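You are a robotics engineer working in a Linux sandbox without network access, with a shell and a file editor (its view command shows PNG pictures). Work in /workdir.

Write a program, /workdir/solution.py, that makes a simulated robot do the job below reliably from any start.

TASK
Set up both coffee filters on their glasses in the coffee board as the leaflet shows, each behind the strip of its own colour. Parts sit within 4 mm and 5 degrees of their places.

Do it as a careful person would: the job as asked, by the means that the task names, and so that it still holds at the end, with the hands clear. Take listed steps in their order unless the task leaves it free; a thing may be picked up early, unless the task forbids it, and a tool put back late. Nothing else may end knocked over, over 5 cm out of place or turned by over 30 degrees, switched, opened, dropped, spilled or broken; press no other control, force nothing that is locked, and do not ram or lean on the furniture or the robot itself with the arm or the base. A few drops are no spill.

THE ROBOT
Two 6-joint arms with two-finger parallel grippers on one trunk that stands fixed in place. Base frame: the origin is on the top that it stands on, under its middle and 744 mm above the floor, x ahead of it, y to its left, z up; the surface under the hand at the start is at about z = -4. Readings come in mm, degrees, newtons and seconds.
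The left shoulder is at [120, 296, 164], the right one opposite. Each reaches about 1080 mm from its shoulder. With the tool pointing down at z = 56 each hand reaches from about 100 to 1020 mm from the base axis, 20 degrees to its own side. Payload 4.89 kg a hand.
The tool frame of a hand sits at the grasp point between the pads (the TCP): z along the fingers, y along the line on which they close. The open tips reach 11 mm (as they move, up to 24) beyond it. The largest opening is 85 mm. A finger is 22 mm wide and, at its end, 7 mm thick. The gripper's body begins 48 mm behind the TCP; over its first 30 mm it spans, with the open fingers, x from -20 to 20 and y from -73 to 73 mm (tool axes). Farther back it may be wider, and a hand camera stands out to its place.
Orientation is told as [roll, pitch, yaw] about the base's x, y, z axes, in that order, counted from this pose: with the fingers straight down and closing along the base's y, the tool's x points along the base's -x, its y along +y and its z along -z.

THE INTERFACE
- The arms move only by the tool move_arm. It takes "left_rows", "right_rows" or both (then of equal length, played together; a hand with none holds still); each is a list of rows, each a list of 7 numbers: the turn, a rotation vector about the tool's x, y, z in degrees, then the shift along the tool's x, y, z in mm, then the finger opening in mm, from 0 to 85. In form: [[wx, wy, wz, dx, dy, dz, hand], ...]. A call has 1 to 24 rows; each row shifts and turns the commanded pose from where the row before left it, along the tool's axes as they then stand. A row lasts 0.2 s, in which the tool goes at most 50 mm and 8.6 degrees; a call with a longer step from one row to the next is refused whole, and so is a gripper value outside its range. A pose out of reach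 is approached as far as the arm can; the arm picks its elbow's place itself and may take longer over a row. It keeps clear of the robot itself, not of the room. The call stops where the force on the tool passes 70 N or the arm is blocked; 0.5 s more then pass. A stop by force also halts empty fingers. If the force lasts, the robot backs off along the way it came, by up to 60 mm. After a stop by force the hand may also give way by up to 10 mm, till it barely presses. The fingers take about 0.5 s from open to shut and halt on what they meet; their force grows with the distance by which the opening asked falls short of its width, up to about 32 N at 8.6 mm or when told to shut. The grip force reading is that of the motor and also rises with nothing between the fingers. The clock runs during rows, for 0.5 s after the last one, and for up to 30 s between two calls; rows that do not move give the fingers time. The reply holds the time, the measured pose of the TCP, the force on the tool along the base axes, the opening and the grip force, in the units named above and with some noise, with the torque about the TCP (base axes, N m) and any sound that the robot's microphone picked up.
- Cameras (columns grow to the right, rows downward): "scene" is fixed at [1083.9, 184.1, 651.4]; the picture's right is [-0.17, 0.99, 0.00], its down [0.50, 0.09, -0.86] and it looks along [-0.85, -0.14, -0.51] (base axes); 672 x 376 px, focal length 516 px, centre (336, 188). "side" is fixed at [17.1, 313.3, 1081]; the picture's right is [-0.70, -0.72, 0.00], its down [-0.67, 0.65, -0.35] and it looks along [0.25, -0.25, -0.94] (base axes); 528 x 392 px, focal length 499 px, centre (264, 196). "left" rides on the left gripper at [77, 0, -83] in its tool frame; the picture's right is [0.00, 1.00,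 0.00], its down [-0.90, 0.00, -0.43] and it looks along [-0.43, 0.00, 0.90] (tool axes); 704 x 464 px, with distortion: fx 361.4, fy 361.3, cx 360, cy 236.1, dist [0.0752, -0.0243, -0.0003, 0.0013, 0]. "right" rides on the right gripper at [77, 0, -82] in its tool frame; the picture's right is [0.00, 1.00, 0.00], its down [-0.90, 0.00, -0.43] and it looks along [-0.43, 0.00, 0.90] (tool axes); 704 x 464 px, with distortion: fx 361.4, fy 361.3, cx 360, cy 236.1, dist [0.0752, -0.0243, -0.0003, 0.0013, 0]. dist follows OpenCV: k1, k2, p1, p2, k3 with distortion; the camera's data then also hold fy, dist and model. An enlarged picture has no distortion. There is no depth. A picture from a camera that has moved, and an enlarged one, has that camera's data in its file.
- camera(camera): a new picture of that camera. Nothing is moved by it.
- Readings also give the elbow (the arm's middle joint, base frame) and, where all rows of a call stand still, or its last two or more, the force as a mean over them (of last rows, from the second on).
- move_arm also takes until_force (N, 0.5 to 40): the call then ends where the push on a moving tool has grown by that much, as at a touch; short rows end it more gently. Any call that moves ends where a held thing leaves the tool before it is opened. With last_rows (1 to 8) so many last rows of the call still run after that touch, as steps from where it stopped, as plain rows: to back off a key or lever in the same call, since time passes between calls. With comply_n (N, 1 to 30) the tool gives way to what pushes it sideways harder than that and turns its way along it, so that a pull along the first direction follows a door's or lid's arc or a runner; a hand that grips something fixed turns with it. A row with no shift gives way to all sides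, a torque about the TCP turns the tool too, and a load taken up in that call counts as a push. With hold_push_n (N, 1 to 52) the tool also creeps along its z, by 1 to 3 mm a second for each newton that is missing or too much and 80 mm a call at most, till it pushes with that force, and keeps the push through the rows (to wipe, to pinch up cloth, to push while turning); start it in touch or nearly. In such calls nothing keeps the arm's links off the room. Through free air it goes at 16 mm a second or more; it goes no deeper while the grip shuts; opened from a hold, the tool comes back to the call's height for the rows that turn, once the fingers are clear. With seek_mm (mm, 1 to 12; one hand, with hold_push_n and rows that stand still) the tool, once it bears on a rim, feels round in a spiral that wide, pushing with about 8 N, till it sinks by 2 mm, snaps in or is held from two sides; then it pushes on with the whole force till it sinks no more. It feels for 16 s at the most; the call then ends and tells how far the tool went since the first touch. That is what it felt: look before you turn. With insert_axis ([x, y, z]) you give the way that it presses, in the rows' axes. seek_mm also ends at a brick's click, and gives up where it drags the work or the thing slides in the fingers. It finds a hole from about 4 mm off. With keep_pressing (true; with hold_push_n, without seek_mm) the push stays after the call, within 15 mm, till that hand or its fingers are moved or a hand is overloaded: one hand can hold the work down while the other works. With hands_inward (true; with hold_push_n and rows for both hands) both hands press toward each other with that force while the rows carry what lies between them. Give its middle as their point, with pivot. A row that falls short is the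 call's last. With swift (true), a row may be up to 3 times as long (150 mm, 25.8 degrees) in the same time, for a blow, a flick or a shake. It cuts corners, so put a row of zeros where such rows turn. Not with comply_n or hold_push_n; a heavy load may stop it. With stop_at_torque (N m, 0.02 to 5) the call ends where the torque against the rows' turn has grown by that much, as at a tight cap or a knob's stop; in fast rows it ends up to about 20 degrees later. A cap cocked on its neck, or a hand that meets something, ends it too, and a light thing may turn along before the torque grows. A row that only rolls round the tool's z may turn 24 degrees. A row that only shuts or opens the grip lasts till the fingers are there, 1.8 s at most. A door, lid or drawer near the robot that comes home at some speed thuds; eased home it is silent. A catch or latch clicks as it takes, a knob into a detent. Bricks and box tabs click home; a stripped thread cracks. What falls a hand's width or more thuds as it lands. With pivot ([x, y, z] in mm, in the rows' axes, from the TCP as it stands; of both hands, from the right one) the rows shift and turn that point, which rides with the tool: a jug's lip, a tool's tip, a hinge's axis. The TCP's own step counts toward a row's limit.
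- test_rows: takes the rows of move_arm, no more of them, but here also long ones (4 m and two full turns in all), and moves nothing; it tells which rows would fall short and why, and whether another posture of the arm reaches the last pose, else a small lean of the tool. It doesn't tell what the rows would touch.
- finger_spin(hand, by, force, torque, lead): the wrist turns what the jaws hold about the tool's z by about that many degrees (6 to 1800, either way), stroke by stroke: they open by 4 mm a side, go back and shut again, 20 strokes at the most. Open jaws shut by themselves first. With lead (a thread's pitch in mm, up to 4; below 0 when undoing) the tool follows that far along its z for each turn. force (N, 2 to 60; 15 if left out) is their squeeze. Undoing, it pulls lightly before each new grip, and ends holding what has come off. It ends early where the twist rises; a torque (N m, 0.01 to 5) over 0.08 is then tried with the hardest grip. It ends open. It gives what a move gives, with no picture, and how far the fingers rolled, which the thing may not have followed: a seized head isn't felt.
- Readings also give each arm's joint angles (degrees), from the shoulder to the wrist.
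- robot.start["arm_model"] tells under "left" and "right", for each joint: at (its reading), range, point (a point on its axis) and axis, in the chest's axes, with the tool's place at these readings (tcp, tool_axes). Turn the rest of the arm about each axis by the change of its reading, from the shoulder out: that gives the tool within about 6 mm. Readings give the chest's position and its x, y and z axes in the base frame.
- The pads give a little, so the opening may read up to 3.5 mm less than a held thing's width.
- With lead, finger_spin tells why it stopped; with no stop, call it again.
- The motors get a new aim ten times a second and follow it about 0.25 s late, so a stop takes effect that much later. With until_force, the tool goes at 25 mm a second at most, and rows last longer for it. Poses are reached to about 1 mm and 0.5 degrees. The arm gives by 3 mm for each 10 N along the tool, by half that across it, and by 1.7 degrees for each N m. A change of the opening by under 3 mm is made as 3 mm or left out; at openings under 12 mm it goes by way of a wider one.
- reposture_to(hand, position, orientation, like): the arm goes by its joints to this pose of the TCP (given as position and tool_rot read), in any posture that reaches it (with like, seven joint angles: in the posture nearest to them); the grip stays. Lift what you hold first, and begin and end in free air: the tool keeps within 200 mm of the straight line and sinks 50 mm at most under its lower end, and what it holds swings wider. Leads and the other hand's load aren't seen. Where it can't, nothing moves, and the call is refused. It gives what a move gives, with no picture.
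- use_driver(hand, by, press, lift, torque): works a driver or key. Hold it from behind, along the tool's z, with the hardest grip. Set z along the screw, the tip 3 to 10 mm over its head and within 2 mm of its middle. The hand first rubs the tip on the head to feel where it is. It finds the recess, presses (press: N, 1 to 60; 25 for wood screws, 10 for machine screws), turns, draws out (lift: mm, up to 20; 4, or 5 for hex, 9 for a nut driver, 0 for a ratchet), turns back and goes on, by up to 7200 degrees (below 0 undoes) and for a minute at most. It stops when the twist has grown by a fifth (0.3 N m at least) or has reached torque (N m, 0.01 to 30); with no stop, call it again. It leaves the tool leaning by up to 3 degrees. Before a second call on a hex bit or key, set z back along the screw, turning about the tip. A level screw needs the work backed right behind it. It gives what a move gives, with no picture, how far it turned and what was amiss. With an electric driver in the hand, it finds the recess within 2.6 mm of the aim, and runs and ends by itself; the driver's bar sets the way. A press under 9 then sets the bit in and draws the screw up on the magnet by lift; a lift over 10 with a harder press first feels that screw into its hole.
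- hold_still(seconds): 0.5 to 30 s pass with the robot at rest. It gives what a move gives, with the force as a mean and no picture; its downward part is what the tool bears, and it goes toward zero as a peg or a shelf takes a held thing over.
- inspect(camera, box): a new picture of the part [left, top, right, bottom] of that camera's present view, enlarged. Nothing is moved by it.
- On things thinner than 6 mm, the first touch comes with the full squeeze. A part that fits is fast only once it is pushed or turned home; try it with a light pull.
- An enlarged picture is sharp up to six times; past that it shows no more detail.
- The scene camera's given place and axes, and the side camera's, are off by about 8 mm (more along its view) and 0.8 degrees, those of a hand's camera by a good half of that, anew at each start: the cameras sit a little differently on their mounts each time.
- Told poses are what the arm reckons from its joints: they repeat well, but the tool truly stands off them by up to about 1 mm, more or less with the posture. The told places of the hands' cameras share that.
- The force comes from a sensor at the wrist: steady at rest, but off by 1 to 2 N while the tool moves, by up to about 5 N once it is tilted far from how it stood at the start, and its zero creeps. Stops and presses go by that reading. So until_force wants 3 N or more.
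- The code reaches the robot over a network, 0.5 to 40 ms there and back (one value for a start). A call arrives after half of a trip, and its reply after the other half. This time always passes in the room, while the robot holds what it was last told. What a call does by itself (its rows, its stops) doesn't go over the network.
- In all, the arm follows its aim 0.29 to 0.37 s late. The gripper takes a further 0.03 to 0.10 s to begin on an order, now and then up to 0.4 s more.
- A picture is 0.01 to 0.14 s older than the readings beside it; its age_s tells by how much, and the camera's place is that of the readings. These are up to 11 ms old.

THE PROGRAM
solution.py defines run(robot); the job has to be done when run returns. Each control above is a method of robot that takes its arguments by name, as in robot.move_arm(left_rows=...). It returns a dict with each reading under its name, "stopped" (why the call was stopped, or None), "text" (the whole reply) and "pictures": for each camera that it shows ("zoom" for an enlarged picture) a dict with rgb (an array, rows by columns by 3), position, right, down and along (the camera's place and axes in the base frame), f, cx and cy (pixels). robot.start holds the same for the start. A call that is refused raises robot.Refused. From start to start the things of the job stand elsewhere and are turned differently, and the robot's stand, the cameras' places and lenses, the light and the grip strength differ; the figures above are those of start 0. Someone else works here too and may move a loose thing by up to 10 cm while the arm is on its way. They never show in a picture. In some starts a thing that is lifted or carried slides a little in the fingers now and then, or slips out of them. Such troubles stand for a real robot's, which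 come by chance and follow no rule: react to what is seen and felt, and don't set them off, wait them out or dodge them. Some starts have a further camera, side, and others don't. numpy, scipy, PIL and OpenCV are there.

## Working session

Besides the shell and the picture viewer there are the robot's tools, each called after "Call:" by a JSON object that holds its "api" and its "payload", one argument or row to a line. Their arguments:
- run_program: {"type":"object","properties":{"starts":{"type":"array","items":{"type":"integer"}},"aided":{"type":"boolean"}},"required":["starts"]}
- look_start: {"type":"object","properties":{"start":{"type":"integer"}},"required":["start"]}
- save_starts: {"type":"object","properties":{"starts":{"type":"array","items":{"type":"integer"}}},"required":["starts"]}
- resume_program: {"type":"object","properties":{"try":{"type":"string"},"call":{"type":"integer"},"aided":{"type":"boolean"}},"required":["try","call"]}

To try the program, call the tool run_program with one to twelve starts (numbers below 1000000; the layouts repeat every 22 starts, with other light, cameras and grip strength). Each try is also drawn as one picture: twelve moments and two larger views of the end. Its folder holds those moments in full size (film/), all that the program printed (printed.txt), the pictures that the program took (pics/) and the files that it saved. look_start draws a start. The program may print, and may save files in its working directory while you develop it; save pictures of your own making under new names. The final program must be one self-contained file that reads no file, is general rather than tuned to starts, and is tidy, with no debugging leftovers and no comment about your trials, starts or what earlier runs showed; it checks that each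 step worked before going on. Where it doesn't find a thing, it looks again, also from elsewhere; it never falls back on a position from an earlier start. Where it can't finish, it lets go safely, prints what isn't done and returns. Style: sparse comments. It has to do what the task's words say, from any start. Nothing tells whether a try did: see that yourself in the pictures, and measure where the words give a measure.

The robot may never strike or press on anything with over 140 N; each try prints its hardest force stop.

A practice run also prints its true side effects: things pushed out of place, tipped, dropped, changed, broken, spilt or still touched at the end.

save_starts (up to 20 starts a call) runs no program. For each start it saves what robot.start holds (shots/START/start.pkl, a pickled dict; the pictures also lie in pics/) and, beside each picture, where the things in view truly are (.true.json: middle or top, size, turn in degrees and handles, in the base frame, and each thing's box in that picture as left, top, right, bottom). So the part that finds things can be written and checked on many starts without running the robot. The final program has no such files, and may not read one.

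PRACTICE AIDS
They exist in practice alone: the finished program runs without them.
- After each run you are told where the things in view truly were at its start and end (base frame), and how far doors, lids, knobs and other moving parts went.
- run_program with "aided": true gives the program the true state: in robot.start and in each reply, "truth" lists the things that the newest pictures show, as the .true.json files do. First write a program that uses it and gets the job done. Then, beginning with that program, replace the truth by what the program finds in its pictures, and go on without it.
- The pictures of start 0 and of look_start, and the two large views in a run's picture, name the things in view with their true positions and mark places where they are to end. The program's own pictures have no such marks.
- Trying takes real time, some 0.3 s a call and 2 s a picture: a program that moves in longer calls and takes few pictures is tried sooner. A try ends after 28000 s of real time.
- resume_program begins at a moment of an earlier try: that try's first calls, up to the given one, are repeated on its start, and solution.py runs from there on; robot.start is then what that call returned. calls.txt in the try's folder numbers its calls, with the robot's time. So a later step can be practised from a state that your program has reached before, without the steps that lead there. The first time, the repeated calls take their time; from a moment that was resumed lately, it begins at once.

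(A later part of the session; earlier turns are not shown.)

Call:
{"api": "run_program", "payload": {
  "starts": [318,319,320,321,322,323],
  "aided": true
}}

```text
start 318: the program ran to its end; ended at 828 s after 418 calls; force stops 0; side effects: none; picture: runs/028_start318/film.png
truly, at the start (base frame, mm): coffee glass middle [308.0, 6.0, 29.0], turned -106.0 degrees; silver filter plate middle [251.0, -385.0, 2.0], turned 10.0 degrees; silver filter chamber middle [418.0, 178.0, 19.0], turned -86.0 degrees; silver filter press middle [-52.0, -275.0, 7.0], turned 6.0 degrees; silver filter lid middle [246.0, 333.0, 5.0], turned -31.0 degrees; coffee glass middle [279.0, -249.0, 29.0], turned -87.0 degrees; gold filter plate middle [236.0, 227.0, 2.0], turned 165.0 degrees; gold filter chamber middle [263.0, -142.0, 19.0], turned 72.0 degrees; gold filter press middle [309.0, 108.0, 7.0], turned -3.0 degrees; gold filter lid middle [127.0, -232.0, 5.0], turned 123.0 degrees; coffee filter leaflet middle [520.0, -83.0, 124.0], turned -103.0 degrees; coffee board middle [168.0, -42.0, 2.0], turned -102.0 degrees
truly, at the end (base frame, mm): coffee glass middle [312.0, 7.0, 29.0], turned -105.0 degrees; silver filter plate middle [251.0, -385.0, 2.0], turned 10.0 degrees; silver filter chamber middle [228.0, -99.0, 37.0], turned 42.0 degrees; silver filter press middle [106.0, 182.0, 7.0], turned 105.0 degrees; silver filter lid middle [246.0, 333.0, 5.0], turned -31.0 degrees; coffee glass middle [279.0, -249.0, 29.0], turned -87.0 degrees; gold filter plate middle [236.0, 227.0, 2.0], turned 165.0 degrees; gold filter chamber middle [265.0, -143.0, 19.0], turned 71.0 degrees; gold filter press middle [309.0, 108.0, 7.0], turned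 -3.0 degrees; gold filter lid middle [127.0, -232.0, 5.0], turned 123.0 degrees

start 319: the program ran to its end; ended at 600 s after 357 calls; force stops 0; side effects: none; picture: runs/028_start319/film.png
truly, at the start (base frame, mm): coffee glass middle [171.0, -257.0, 29.0], turned 15.0 degrees; silver filter plate middle [323.0, 258.0, 2.0], turned -147.0 degrees; silver filter chamber middle [405.0, -206.0, 19.0], turned 96.0 degrees; silver filter press middle [194.0, 383.0, 7.0], turned -103.0 degrees; silver filter lid middle [413.0, -398.0, 5.0], turned -77.0 degrees; coffee glass middle [2.0, 105.0, 29.0], turned 76.0 degrees; gold filter plate middle [27.0, -103.0, 2.0], turned 85.0 degrees; gold filter chamber middle [166.0, 169.0, 19.0], turned 153.0 degrees; gold filter press middle [200.0, -345.0, 7.0], turned -143.0 degrees; gold filter lid middle [356.0, 61.0, 5.0], turned 120.0 degrees; coffee board middle [176.0, -66.0, 2.0], turned 95.0 degrees
truly, at the end (base frame, mm): coffee glass middle [60.0, 132.0, 19.0], turned -156.0 degrees; silver filter plate middle [323.0, 258.0, 2.0], turned -147.0 degrees; silver filter chamber middle [405.0, -206.0, 19.0], turned 96.0 degrees; silver filter press middle [322.0, -1.0, 7.0], turned 111.0 degrees; silver filter lid middle [320.0, -309.0, 5.0], turned -61.0 degrees; coffee glass middle [2.0, 105.0, 29.0], turned 76.0 degrees; gold filter plate middle [27.0, -103.0, 2.0], turned 85.0 degrees; gold filter chamber middle [170.0, 174.0, 19.0], turned 151.0 degrees; gold filter press middle [200.0, -345.0, 7.0], turned -143.0 degrees; gold filter lid middle [308.0, -170.0, 5.0], turned -62.0 degrees; coffee board middle [176.0, -66.0, 2.0], turned 95.0 degrees

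start 320: the program ran to its end; ended at 718 s after 482 calls; force stops 0; side effects: none; picture: runs/028_start320/film.png
truly, at the start (base frame, mm): coffee glass middle [230.0, 358.0, 32.0], turned -97.0 degrees; silver filter plate middle [264.0, -199.0, 5.0], turned 40.0 degrees; silver filter chamber middle [324.0, 337.0, 22.0], turned -91.0 degrees; silver filter press middle [88.0, -22.0, 10.0], turned -74.0 degrees; silver filter lid middle [390.0, 242.0, 8.0], turned 117.0 degrees; coffee glass middle [459.0, -32.0, 32.0], turned -111.0 degrees; gold filter plate middle [34.0, 218.0, 5.0], turned -115.0 degrees; gold filter chamber middle [479.0, -164.0, 22.0], turned 63.0 degrees; gold filter press middle [256.0, 511.0, 10.0], turned -67.0 degrees; gold filter lid middle [354.0, -314.0, 8.0], turned -155.0 degrees; coffee board middle [255.0, 111.0, 5.0], turned -80.0 degrees; coffee filter leaflet middle [582.0, 222.0, 127.0], turned -78.0 degrees
truly, at the end (base frame, mm): coffee glass middle [244.0, 176.0, 44.0], turned -117.0 degrees; silver filter plate middle [244.0, 175.0, 83.0], turned -50.0 degrees; silver filter chamber middle [198.0, -120.0, 22.0], turned 80.0 degrees; silver filter press middle [88.0, -22.0, 10.0], turned -74.0 degrees; silver filter lid middle [79.0, 150.0, 8.0], turned 148.0 degrees; coffee glass middle [266.0, 47.0, 44.0], turned 178.0 degrees; gold filter plate middle [267.0, 48.0, 83.0], turned -6.0 degrees; gold filter chamber middle [479.0, -164.0, 22.0], turned 63.0 degrees; gold filter press middle [256.0, 511.0, 10.0], turned -67.0 degrees; gold filter lid middle [392.0, -57.0, 8.0], turned -52.0 degrees; coffee board middle [255.0, 111.0, 5.0], turned -80.0 degrees

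start 321: the program ran to its end; ended at 413 s after 291 calls; force stops 0; side effects: none; picture: runs/028_start321/film.png
truly, at the start (base frame, mm): coffee glass middle [369.0, 350.0, 30.0], turned -89.0 degrees; silver filter plate middle [417.0, 61.0, 3.0], turned -64.0 degrees; silver filter chamber middle [227.0, 328.0, 20.0], turned 116.0 degrees; silver filter press middle [389.0, 191.0, 8.0], turned 72.0 degrees; silver filter lid middle [462.0, 297.0, 6.0], turned -78.0 degrees; coffee glass middle [286.0, -85.0, 30.0], turned -72.0 degrees; gold filter plate middle [258.0, 456.0, 3.0], turned 59.0 degrees; gold filter chamber middle [405.0, -165.0, 20.0], turned -101.0 degrees; gold filter press middle [181.0, 623.0, 8.0], turned 28.0 degrees; gold filter lid middle [314.0, -240.0, 6.0], turned -100.0 degrees; coffee filter leaflet middle [618.0, 243.0, 125.0], turned -90.0 degrees; coffee board middle [271.0, 134.0, 3.0], turned -89.0 degrees
truly, at the end (base frame, mm): coffee glass middle [273.0, 68.0, 42.0], turned -29.0 degrees; silver filter plate middle [270.0, 198.0, 81.0], turned -124.0 degrees; silver filter chamber middle [227.0, 328.0, 20.0], turned 116.0 degrees; silver filter press middle [389.0, 191.0, 8.0], turned 72.0 degrees; silver filter lid middle [462.0, 297.0, 6.0], turned -78.0 degrees; coffee glass middle [269.0, 198.0, 42.0], turned 177.0 degrees; gold filter plate middle [273.0, 68.0, 81.0], turned 169.0 degrees; gold filter chamber middle [390.0, 133.0, 19.0], turned 91.0 degrees; gold filter press middle [181.0, 623.0, 8.0], turned 28.0 degrees; gold filter lid middle [314.0, -240.0, 6.0], turned -100.0 degrees; coffee filter leaflet middle [618.0, 243.0, 125.0], turned -90.0 degrees; coffee board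 middle [271.0, 134.0, 3.0], turned -89.0 degrees

start 322: the program ran to its end; ended at 764 s after 472 calls; force stops 0; side effects: none; picture: runs/028_start322/film.png
truly, at the start (base frame, mm): coffee glass middle [239.0, 195.0, 34.0], turned -64.0 degrees; silver filter plate middle [446.0, -208.0, 7.0], turned 115.0 degrees; silver filter chamber middle [331.0, 232.0, 24.0], turned 137.0 degrees; silver filter press middle [400.0, 58.0, 13.0], turned 134.0 degrees; silver filter lid middle [234.0, 400.0, 10.0], turned 54.0 degrees; coffee glass middle [311.0, -166.0, 34.0], turned -92.0 degrees; gold filter plate middle [11.0, 161.0, 7.0], turned 93.0 degrees; gold filter chamber middle [215.0, -222.0, 24.0], turned -162.0 degrees; gold filter press middle [352.0, 141.0, 13.0], turned 74.0 degrees; gold filter lid middle [328.0, -426.0, 10.0], turned -112.0 degrees; coffee filter leaflet middle [576.0, 59.0, 129.0], turned -81.0 degrees; coffee board middle [236.0, 10.0, 8.0], turned -78.0 degrees
truly, at the end (base frame, mm): coffee glass middle [239.0, 195.0, 34.0], turned -64.0 degrees; silver filter plate middle [200.0, -240.0, 7.0], turned 107.0 degrees; silver filter chamber middle [331.0, 232.0, 24.0], turned 137.0 degrees; silver filter press middle [142.0, 5.0, 13.0], turned 55.0 degrees; silver filter lid middle [413.0, -246.0, 10.0], turned 160.0 degrees; coffee glass middle [311.0, -166.0, 34.0], turned -92.0 degrees; gold filter plate middle [380.0, 30.0, 7.0], turned 80.0 degrees; gold filter chamber middle [110.0, -121.0, 24.0], turned 63.0 degrees; gold filter press middle [352.0, 141.0, 13.0], turned 74.0 degrees; gold filter lid middle [328.0, -426.0, 10.0], turned -112.0 degrees; coffee filter leaflet middle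 [576.0, 59.0, 129.0], turned -81.0 degrees; coffee board middle [235.0, 10.0, 8.0], turned -78.0 degrees

start 323: the program ran to its end; ended at 1270 s after 657 calls; force stops 0; side effects: none; picture: runs/028_start323/film.png
truly, at the start (base frame, mm): coffee glass middle [253.0, 118.0, 35.0], turned -72.0 degrees; silver filter plate middle [313.0, -371.0, 8.0], turned 8.0 degrees; silver filter chamber middle [137.0, 12.0, 25.0], turned -170.0 degrees; silver filter press middle [410.0, 100.0, 13.0], turned -99.0 degrees; silver filter lid middle [424.0, 276.0, 11.0], turned -83.0 degrees; coffee glass middle [399.0, -252.0, 35.0], turned -67.0 degrees; gold filter plate middle [266.0, 219.0, 8.0], turned 89.0 degrees; gold filter chamber middle [218.0, -249.0, 25.0], turned -17.0 degrees; gold filter press middle [424.0, -147.0, 13.0], turned -64.0 degrees; gold filter lid middle [509.0, -391.0, 11.0], turned 20.0 degrees; coffee filter leaflet middle [600.0, -41.0, 130.0], turned -86.0 degrees; coffee board middle [299.0, -54.0, 8.0], turned -84.0 degrees
truly, at the end (base frame, mm): coffee glass middle [291.0, 10.0, 47.0], turned -23.0 degrees; silver filter plate middle [313.0, -371.0, 8.0], turned 8.0 degrees; silver filter chamber middle [140.0, -67.0, 25.0], turned 57.0 degrees; silver filter press middle [477.0, -284.0, 13.0], turned -101.0 degrees; silver filter lid middle [424.0, 276.0, 11.0], turned -83.0 degrees; coffee glass middle [306.0, -118.0, 47.0], turned -117.0 degrees; gold filter plate middle [266.0, 219.0, 8.0], turned 89.0 degrees; gold filter chamber middle [218.0, -249.0, 25.0], turned -17.0 degrees; gold filter press middle [424.0, -147.0, 13.0], turned -64.0 degrees; gold filter lid middle [145.0, 82.0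, 13.0], turned 44.0 degrees; coffee board middle [299.0, -54.0, 8.0], turned -84.0 degrees
```

```bash
cd /workdir && cat > o2.sh <<'E'
for d in runs/$1_*; do echo == $d; grep -v "insert\|call [0-9]* t \|^real\|put_down" $d/out.txt | sed 's/filter //; s/  */ /g; s/\. / /g; s/\.\]/]/g; s/\.0//g; s/\[ /[/g; s/ silver//; s/ gold//; s/examined/ex/' | cut -c1-110; done
E
sh o2.sh 028
```

```text
== runs/028_start318
TOSS 0 edge press from [230 77 29] call 57
 ex [236 145 14] 3 -> [241 142 4] 122 0.53
 pick [241 142 4] [0.17 0.83 -0.53] 0.53 [('right', [79, 52])] 69
 RESULT True 35 [([106, 182, 7], 0)]
TOSS 1 edge chamber from [236 -11 49] call 111
 ex [265 -46 14] 3 -> [256 -27 29] 38 0.75
 pick [256 -27 29] [0.61 -0.13 0.79] 0.75 [('left', [-192, 12])] 127
 RESULT True 36 [([-10, -149, 19], 0)]
TOSS 2 edge chamber from [218 -99 29] call 166
 ex [233 -100 19] 3 -> [229 -100 38] 19 0.83
 ex [565 -415 14] 3 -> [574 -431 16] 90 0.27
 ex [154 -114 14] 3 -> [134 -100 19] 81 0.3
 # 315 test_rows ['right hand would fall short: row 17, 18, 19, 20, 21, 22, 23, 24 (row 17: the arm would meet
 # 316 test_rows ['right hand would fall short: row 16, 17, 18, 19, 20, 21, 22, 23, 24 (row 16: the arm would 
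 # 319 test_rows ['right hand would fall short: row 21, 22, 23, 24 (row 21: the arm would meet the other arm; 
 # 322 test_rows ['right hand would fall short: row 24 (row 24: the arm would meet the other arm; short by 45 
 # 349 test_rows ['left hand would fall short: row 21, 22, 23, 24 (row 21: the arm would meet the other arm; s
 # 350 test_rows ['left hand would fall short: row 20, 21, 22, 23, 24 (row 20: the arm would meet the other ar
 ex [157 -311 14] 3 -> [141 -276 25] 4 0.18
 ex [181 11 14] 3 -> [168 37 26] 58 0.34
 impasse the chamber of the is nowhere to be seen
 RESULT False 246 [([228, -99, 37], 19)]
== runs/028_start319
 # 67 move_arm ['heard: thud']
TOSS 0 high lid from [307 -139 241] call 70
 ex [308 -169 5] 3 -> [308 -170 6] 1 0.95
 RESULT True 14 [([308, -170, 5], 0)]
TOSS 1 edge lid from [165 69 41] call 101
 ex [150 77 14] 3 -> [161 78 16] 38 0.83
 pick [161 78 16] [-03 0.62 0.78] 0.83 [('right', [93, 28])] 115
 RESULT True 34 [([320, 1, 5], 0)]
 # 150 move_arm ['heard: thud']
TOSS 2 high lid from [266 -280 240] call 153
 ex [305 -235 14] 3 -> [296 -235 7] 138 0.82
 pick [296 -235 7] [-0.34 -0.58 -0.74] 0.82 [('left', [60, -28])] 165
 RESULT True 33 [([320, -309, 5], 0)]
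TOSS 3 edge press from [235 32 26] call 207
 ex [281 32 14] 3 -> [287 36 4] 115 0.51
 pick [287 36 4] [0.9 06 -0.42] 0.51 [('right', [184, -35])] 219
 RESULT True 28 [([322, -1, 7], 0)]
TOSS 4 edge glass from [133 66 46] call 255
 ex [73 108 14] 3 -> [60 132 19] 88 0.72
 pick [60 132 19] [-0.36 0.93 04] 0.72 [] 269
 trouble neither hand gets at it 269
 ex [71 108 14] 3 -> [61 132 19] 88 0.71
 pick [61 132 19] [-0.36 0.93 04] 0.71 [] 281
 trouble neither hand gets at it 281
 ex [70 106 14] 3 -> [60 132 19] 88 0.73
 pick [60 132 19] [-0.36 0.93 04] 0.73 [] 293
 trouble neither hand gets at it 293
 ex [72 107 14] 3 -> [60 133 19] 88 0.71
 pick [60 133 19] [-0.36 0.93 04] 0.71 [] 305
 trouble neither hand gets at it 305
 ex [71 109 14] 3 -> [60 133 19] 88 0.72
 pick [60 133 19] [-0.35 0.94 04] 0.72 [] 317
 trouble neither hand gets at it 317
 ex [72 109 14] 3 -> [60 132 19] 88 0.71
 pick [60 132 19] [-0.36 0.93 04] 0.71 [] 329
 trouble neither hand gets at it 329
 ex [72 109 14] 3 -> [61 132 19] 88 0.71
 pick [61 132 19] [-0.38 0.92 04] 0.71 [] 341
 trouble neither hand gets at it 341
 ex [72 109 14] 3 -> [61 132 19] 88 0.7
 pick [61 132 19] [-0.37 0.93 04] 0.7 [] 353
 trouble neither hand gets at it 353
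 RESULT False 98 [([60, 132, 19], 87), ([2, 105, 29], 0)]
== runs/028_start320
The plate of the filter: it is not where it was.
 # 159 move_arm ['heard: thud']
TOSS 0 high lid from [383 120 260] call 162
 ex [385 143 16] 3 -> [376 155 7] 179 0.87
 pick [376 155 7] [0 02 -1 ] 0.87 [('right', [130, -40])] 174
 ex [391 79 16] 3 -> [416 83 8] 140 0.83
 pick [416 83 8] [0.34 -0.55 -0.76] 0.83 [('right', [121, -40])] 203
 RESULT True 57 [([409, 56, 8], 0)]
TOSS 1 edge lid from [197 89 34] call 241
 ex [179 87 16] 3 -> [183 84 18] 36 0.86
 pick [183 84 18] [-0.58 -0.11 0.81] 0.86 [('left', [-169, 16])] 253
 RESULT True 30 [([79, 150, 8], 0)]
TOSS 2 edge lid from [316 147 39] call 288
 ex [328 142 16] 3 -> [325 149 18] 36 0.9
 pick [325 149 18] [0.59 09 0.8 ] 0.9 [('left', [9, 36])] 300
 RESULT True 30 [([410, 90, 8], 0)]
TOSS 3 edge chamber from [204 -12 40] call 336
 ex [187 -5 16] 3 -> [192 -14 32] 36 0.82
 pick [192 -14 32] [-0.58 -09 0.81] 0.82 [('left', [-171, 16])] 348
 RESULT True 30 [([198, -120, 22], 0)]
 # 382 move_arm ['heard: thud']
TOSS 4 high lid from [275 394 237] call 385
 ex [275 395 8] 3 -> [275 394 9] 1 0.94
 RESULT True 12 [([275, 394, 8], 0)]
TOSS 5 edge lid from [316 140 34] call 414
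 ex [331 135 16] 3 -> [327 142 18] 36 0.9
 pick [327 142 18] [0.57 09 0.81] 0.9 [('left', [9, 36])] 428
 RESULT True 32 [([410, 90, 8], 0)]
 # 461 move_arm ['heard: thud']
TOSS 6 high lid from [349 -65 100] call 464
 ex [392 -57 8] 3 -> [392 -57 8] 0 0.94
 RESULT True 14 [([392, -57, 8], 0)]
== runs/028_start321
TOSS 0 edge chamber from [336 131 51] call 170
 ex [365 130 15] 3 -> [390 133 20] 89 0.66
 pick [390 133 20] [1 02 02] 0.66 [] 185
 trouble neither hand gets at it 185
 ex [354 131 15] 3 -> [389 140 29] 54 0.37
 ex [419 133 15] 3 -> [390 133 20] 90 0.73
 pick [390 133 20] [1 03 01] 0.73 [] 206
 trouble neither hand gets at it 206
 ex [353 135 15] 3 -> [389 140 28] 53 0.37
 ex [420 132 15] 3 -> [390 133 19] 90 0.73
 pick [390 133 19] [1 02 01] 0.73 [] 227
 trouble neither hand gets at it 227
 ex [353 136 15] 3 -> [391 133 20] 96 0.57
 pick [391 133 20] [-0.99 -03 -0.1 ] 0.57 [] 239
 trouble neither hand gets at it 239
 ex [420 131 15] 3 -> [390 133 20] 90 0.73
 pick [390 133 20] [1 02 01] 0.73 [] 251
 trouble neither hand gets at it 251
 ex [354 134 15] 3 -> [391 133 20] 94 0.59
 pick [391 133 20] [-1 -01 -07] 0.59 [] 263
 trouble neither hand gets at it 263
 ex [421 132 15] 3 -> [390 133 20] 89 0.73
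 pick [390 133 20] [1 03 02] 0.73 [] 275
 trouble neither hand gets at it 275
 ex [354 134 15] 3 -> [390 133 20] 88 0.68
 pick [390 133 20] [1 02 03] 0.68 [] 287
 trouble neither hand gets at it 287
 RESULT False 117 [([390, 133, 19], 88)]
== runs/028_start322
TOSS 0 edge chamber from [161 87 58] call 54
 ex [139 82 19] 3 -> [106 74 23] 89 0.7
 pick [106 74 23] [-0.98 -0.22 02] 0.7 [('left', [12, 31])] 67
 ex [112 -122 19] 3 -> [86 -134 23] 89 0.68
 pick [86 -134 23] [-0.86 -0.51 01] 0.68 [('left', [30, -39])] 97
 RESULT True 62 [([110, -121, 24], 0)]
 # 135 move_arm ['heard: thud']
TOSS 1 high lid from [354 -243 142] call 138
 ex [361 -264 19] 3 -> [362 -249 11] 139 0.71
 pick [362 -249 11] [-0.6 0.27 -0.76] 0.71 [('right', [-24, -9])] 150
 ex [344 -311 19] 3 -> [355 -308 12] 139 0.63
 pick [355 -308 12] [0.34 -0.56 -0.76] 0.63 [('right', [121, -39])] 178
 RESULT True 57 [([350, -295, 10], 0)]
TOSS 2 edge plate from [293 86 36] call 208
 ex [306 87 7] 3 -> [302 86 13] 15 0.83
 pick [302 86 13] [0.25 06 0.97] 0.83 [('left', [-167, -15])] 222
 RESULT True 32 [([200, -240, 7], 0)]
 # 254 move_arm ['heard: thud']
TOSS 3 high press from [332 58 174] call 257
 ex [317 57 19] 3 -> [333 60 9] 123 0.57
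 pick [333 60 9] [-0.14 0.83 -0.54] 0.57 [('left', [-81, -23])] 269
 RESULT True 28 [([378, 36, 13], 0)]
 # 302 move_arm ['heard: thud']
TOSS 4 high lid from [432 -173 180] call 305
 ex [430 -184 19] 3 -> [428 -174 12] 139 0.67
 pick [428 -174 12] [0.56 0.35 -0.75] 0.67 [('left', [-148, 1])] 317
 ex [251 -48 19] 3 -> [249 -52 6] 171 0.39
 ex [39 -185 19] 3 -> [80 -150 25] 54 0.11
 ex [422 -239 19] 3 -> [416 -257 11] 140 0.68
 pick [416 -257 11] [-0.61 -0.21 -0.76] 0.68 [('left', [19, -40])] 373
 RESULT True 87 [([413, -246, 10], 0)]
 # 404 move_arm ['heard: thud']
TOSS 5 high press from [104 89 278] call 407
 ex [141 6 13] 3 -> [142 6 15] 1 0.81
 RESULT True 12 [([142, 5, 13], 0)]
TOSS 6 edge plate from [297 39 45] call 438
 ex [315 47 7] 3 -> [307 45 17] 31 0.87
 pick [307 45 17] [0.51 0.1 0.86] 0.87 [('left', [11, 31])] 452
 RESULT True 30 [([380, 30, 7], 0)]
== runs/028_start323
 # 108 move_arm ['heard: thud']
TOSS 0 high press from [481 -315 245] call 111
 ex [478 -284 14] 3 -> [477 -284 16] 1 0.82
 RESULT True 12 [([477, -284, 13], 0)]
TOSS 1 edge chamber from [367 -71 31] call 138
 ex [388 -67 20] 3 -> [419 -54 37] 66 0.4
 ex [451 -57 20] 3 -> [422 -60 25] 88 0.6
 pick [422 -60 25] [0.98 0.17 03] 0.6 [('right', [190, -8])] 161
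 RESULT True 49 [([140, -67, 25], 0)]
 # 205 move_arm ['heard: thud']
TOSS 2 high lid from [105 122 171] call 208
 ex [90 120 20] 3 -> [79 118 10] 177 0.82
 pick [79 118 10] [-01 04 -1 ] 0.82 [('right', [-70, -40])] 228
 # 231 test_rows ['right hand would fall short: row 21, 22, 23, 24 (row 21: the arm would meet the other arm; 
 ex [130 60 20] 3 -> [119 69 42] 60 0.16
 ex [54 -693 20] 3 -> [22 -672 25] 69 0.22
 ex [729 352 20] 3 -> [712 378 22] 111 0.37
 # 305 test_rows ['right hand would fall short: row 24 (row 24: the arm would meet the other arm; short by 25 
 # 306 test_rows ['right hand would fall short: row 24 (row 24: the arm would meet the other arm; short by 35 
 # 311 test_rows ['right hand would fall short: row 24 (row 24: the arm would meet the other arm; short by 49 
 ex [823 -599 20] 3 -> [804 -628 30] 83 0.17
 # 337 test_rows ['right hand would fall short: row 18, 19, 20, 21, 22, 23, 24 (row 18: the arm would meet the
 # 338 test_rows ['left hand would fall short: row 15, 16, 17, 18, 19, 20, 21, 22, 23, 24 (row 15: the arm wou
 # 339 test_rows ['right hand would fall short: row 23, 24 (row 23: the arm would meet the other arm; short by
 # 340 test_rows ['right hand would fall short: row 12, 13, 14, 15, 16, 17, 18, 19, 20, 21, 22, 23, 24 (row 12
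 # 341 test_rows ['left hand would fall short: row 15, 16, 17, 18, 19, 20, 21, 22, 23, 24 (row 15: the arm wou
 # 342 test_rows ['left hand would fall short: row 18, 19, 20, 21, 22, 23, 24 (row 18: the arm would meet the 
 # 343 test_rows ['right hand would fall short: row 23, 24 (row 23: the arm would meet the other arm; short by
 ex [188 247 20] 3 -> [236 221 23] 110 0.24
 ex [439 -146 20] 3 -> [441 -122 42] 57 0.1
 ex [-33 -179 20] 3 -> [-31 -162 25] 67 0.32
 ex [166 97 20] 3 -> [160 92 25] 64 0.2
 ex [748 180 20] 3 -> [753 189 25] 73 0.2
 ex [163 92 20] 3 -> [157 94 36] 53 0.24
 ex [-29 -193 20] 3 -> [-35 -160 25] 74 0.26
 ex [134 -685 20] 3 -> [162 -686 24] 64 0.29
 ex [817 -604 20] 3 -> [827 -572 27] 67 0.39
 ex [739 230 20] 3 -> [737 242 24] 62 0.26
 ex [23 -654 20] 3 -> [23 -674 25] 69 0.32
 # 554 test_rows ['right hand would fall short: row 11, 12, 13, 14, 15, 16, 17, 18, 19, 20, 21, 22, 23, 24 (ro
 # 555 test_rows ['left hand would fall short: row 12, 13, 14, 15, 16, 17, 18, 19, 20, 21, 22, 23, 24 (row 12:
 # 556 test_rows ['right hand would fall short: row 21, 22, 23, 24 (row 21: the arm would meet the other arm; 
 # 557 test_rows ['right hand would fall short: row 11, 12, 13, 14, 15, 16, 17, 18, 19, 20, 21, 22, 23, 24 (ro
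 # 558 test_rows ['left hand would fall short: row 13, 14, 15, 16, 17, 18, 19, 20, 21, 22, 23, 24 (row 13: the
 # 559 test_rows ['left hand would fall short: row 12, 13, 14, 15, 16, 17, 18, 19, 20, 21, 22, 23, 24 (row 12:
 # 560 test_rows ['right hand would fall short: row 22, 23, 24 (row 22: the arm would meet the other arm; shor
 ex [186 250 20] 3 -> [237 216 20] 110 0.26
 ex [757 181 20] 3 -> [753 177 25] 75 0.26
 ex [730 401 20] 3 -> [728 419 28] 66 0.27
 # 616 test_rows ['right hand would fall short: row 17, 18, 19, 20, 21, 22, 23, 24 (row 17: the arm would meet
 # 617 test_rows ['right hand would fall short: row 12, 13, 14, 15, 16, 17, 18, 19, 20, 21, 22, 23, 24 (row 12
 # 618 test_rows ['right hand would fall short: row 23, 24 (row 23: the arm would meet the other arm; short by
 # 619 test_rows ['left hand would fall short: row 11, 12 (row 11: the arm would meet the other arm; short by 
 # 620 test_rows ['left hand would fall short: row 23, 24 (row 23: the arm would meet the other arm; short by 
 # 621 test_rows ['left hand would fall short: row 19, 20, 21, 22, 23, 24 (row 19: the arm would meet the othe
 # 622 test_rows ['left hand would fall short: row 22, 23, 24 (row 22: the arm would meet the other arm; short
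 # 623 test_rows ['right hand would fall short: row 18, 19, 20, 21, 22, 23, 24 (row 18: the arm would meet the
 impasse the lid of the is nowhere to be seen
 RESULT False 445 [([145, 82, 13], 138)]
```

```bash
cd /workdir && ls && wc -l src/*.py && cat build.sh
```

```text
a1.py
an3.py
an4.py
build.sh
c1.py
c2.py
c3.py
c4.py
d1.pkl
d1.py
d2.py
d3.pkl
d3.py
dev_drop.py
dev_dropx.py
dev_dropy.py
dev_fall.py
dev_rec.py
dev_right.py
dev_toss.py
dev_truth.py
ds.py
e1.py
e2.py
e3.py
e4.py
ed.py
f1.py
f2.py
f3.py
f4.py
g1.py
g10.py
g11.py
g12.py
g2.py
g3.py
g4.py
g5.py
g6.py
g7.py
g8.py
g9.py
good_025.py
h1.py
h2.py
held
k1.py
k10.py
k11.py
k2.py
k3.py
k4.pkl
k4.py
k5.py
k6.py
k7.py
k8.pkl
k8.py
k9.py
kin0.py
l1.py
l2.py
lay.py
layouts.json
lib.py
mont.py
mounts.pkl
mv.py
names.py
o.sh
o2.sh
pics
pv.py
r1.py
r2.py
res3.pkl
rp.py
runs
s1.py
s2.py
shots
show.py
solution.py
src
src_025
start0
t0.py
t1.py
t2.py
t3.py
toss.pkl
tr.py
v
xlib.py
   131 src/10_head.py
   104 src/20_body.py
   141 src/30_view.py
   122 src/40_room.py
   126 src/50_outline.py
    81 src/52_detect.py
   119 src/53_fallen.py
    57 src/54_imprint.py
    57 src/56_survey.py
   235 src/60_space.py
   165 src/65_eyes.py
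   108 src/70_arms.py
    78 src/75_grasp.py
    72 src/78_pilot.py
   433 src/80_job.py
  2029 total
#!/bin/sh
cd /workdir; cat src/[0-8]*.py > lib.py
if [ "$1" = clean ]; then grep -v '^ *debug(' lib.py > solution.py; elif [ -n "$1" ]; then cat lib.py "$@" > solution.py; fi
```

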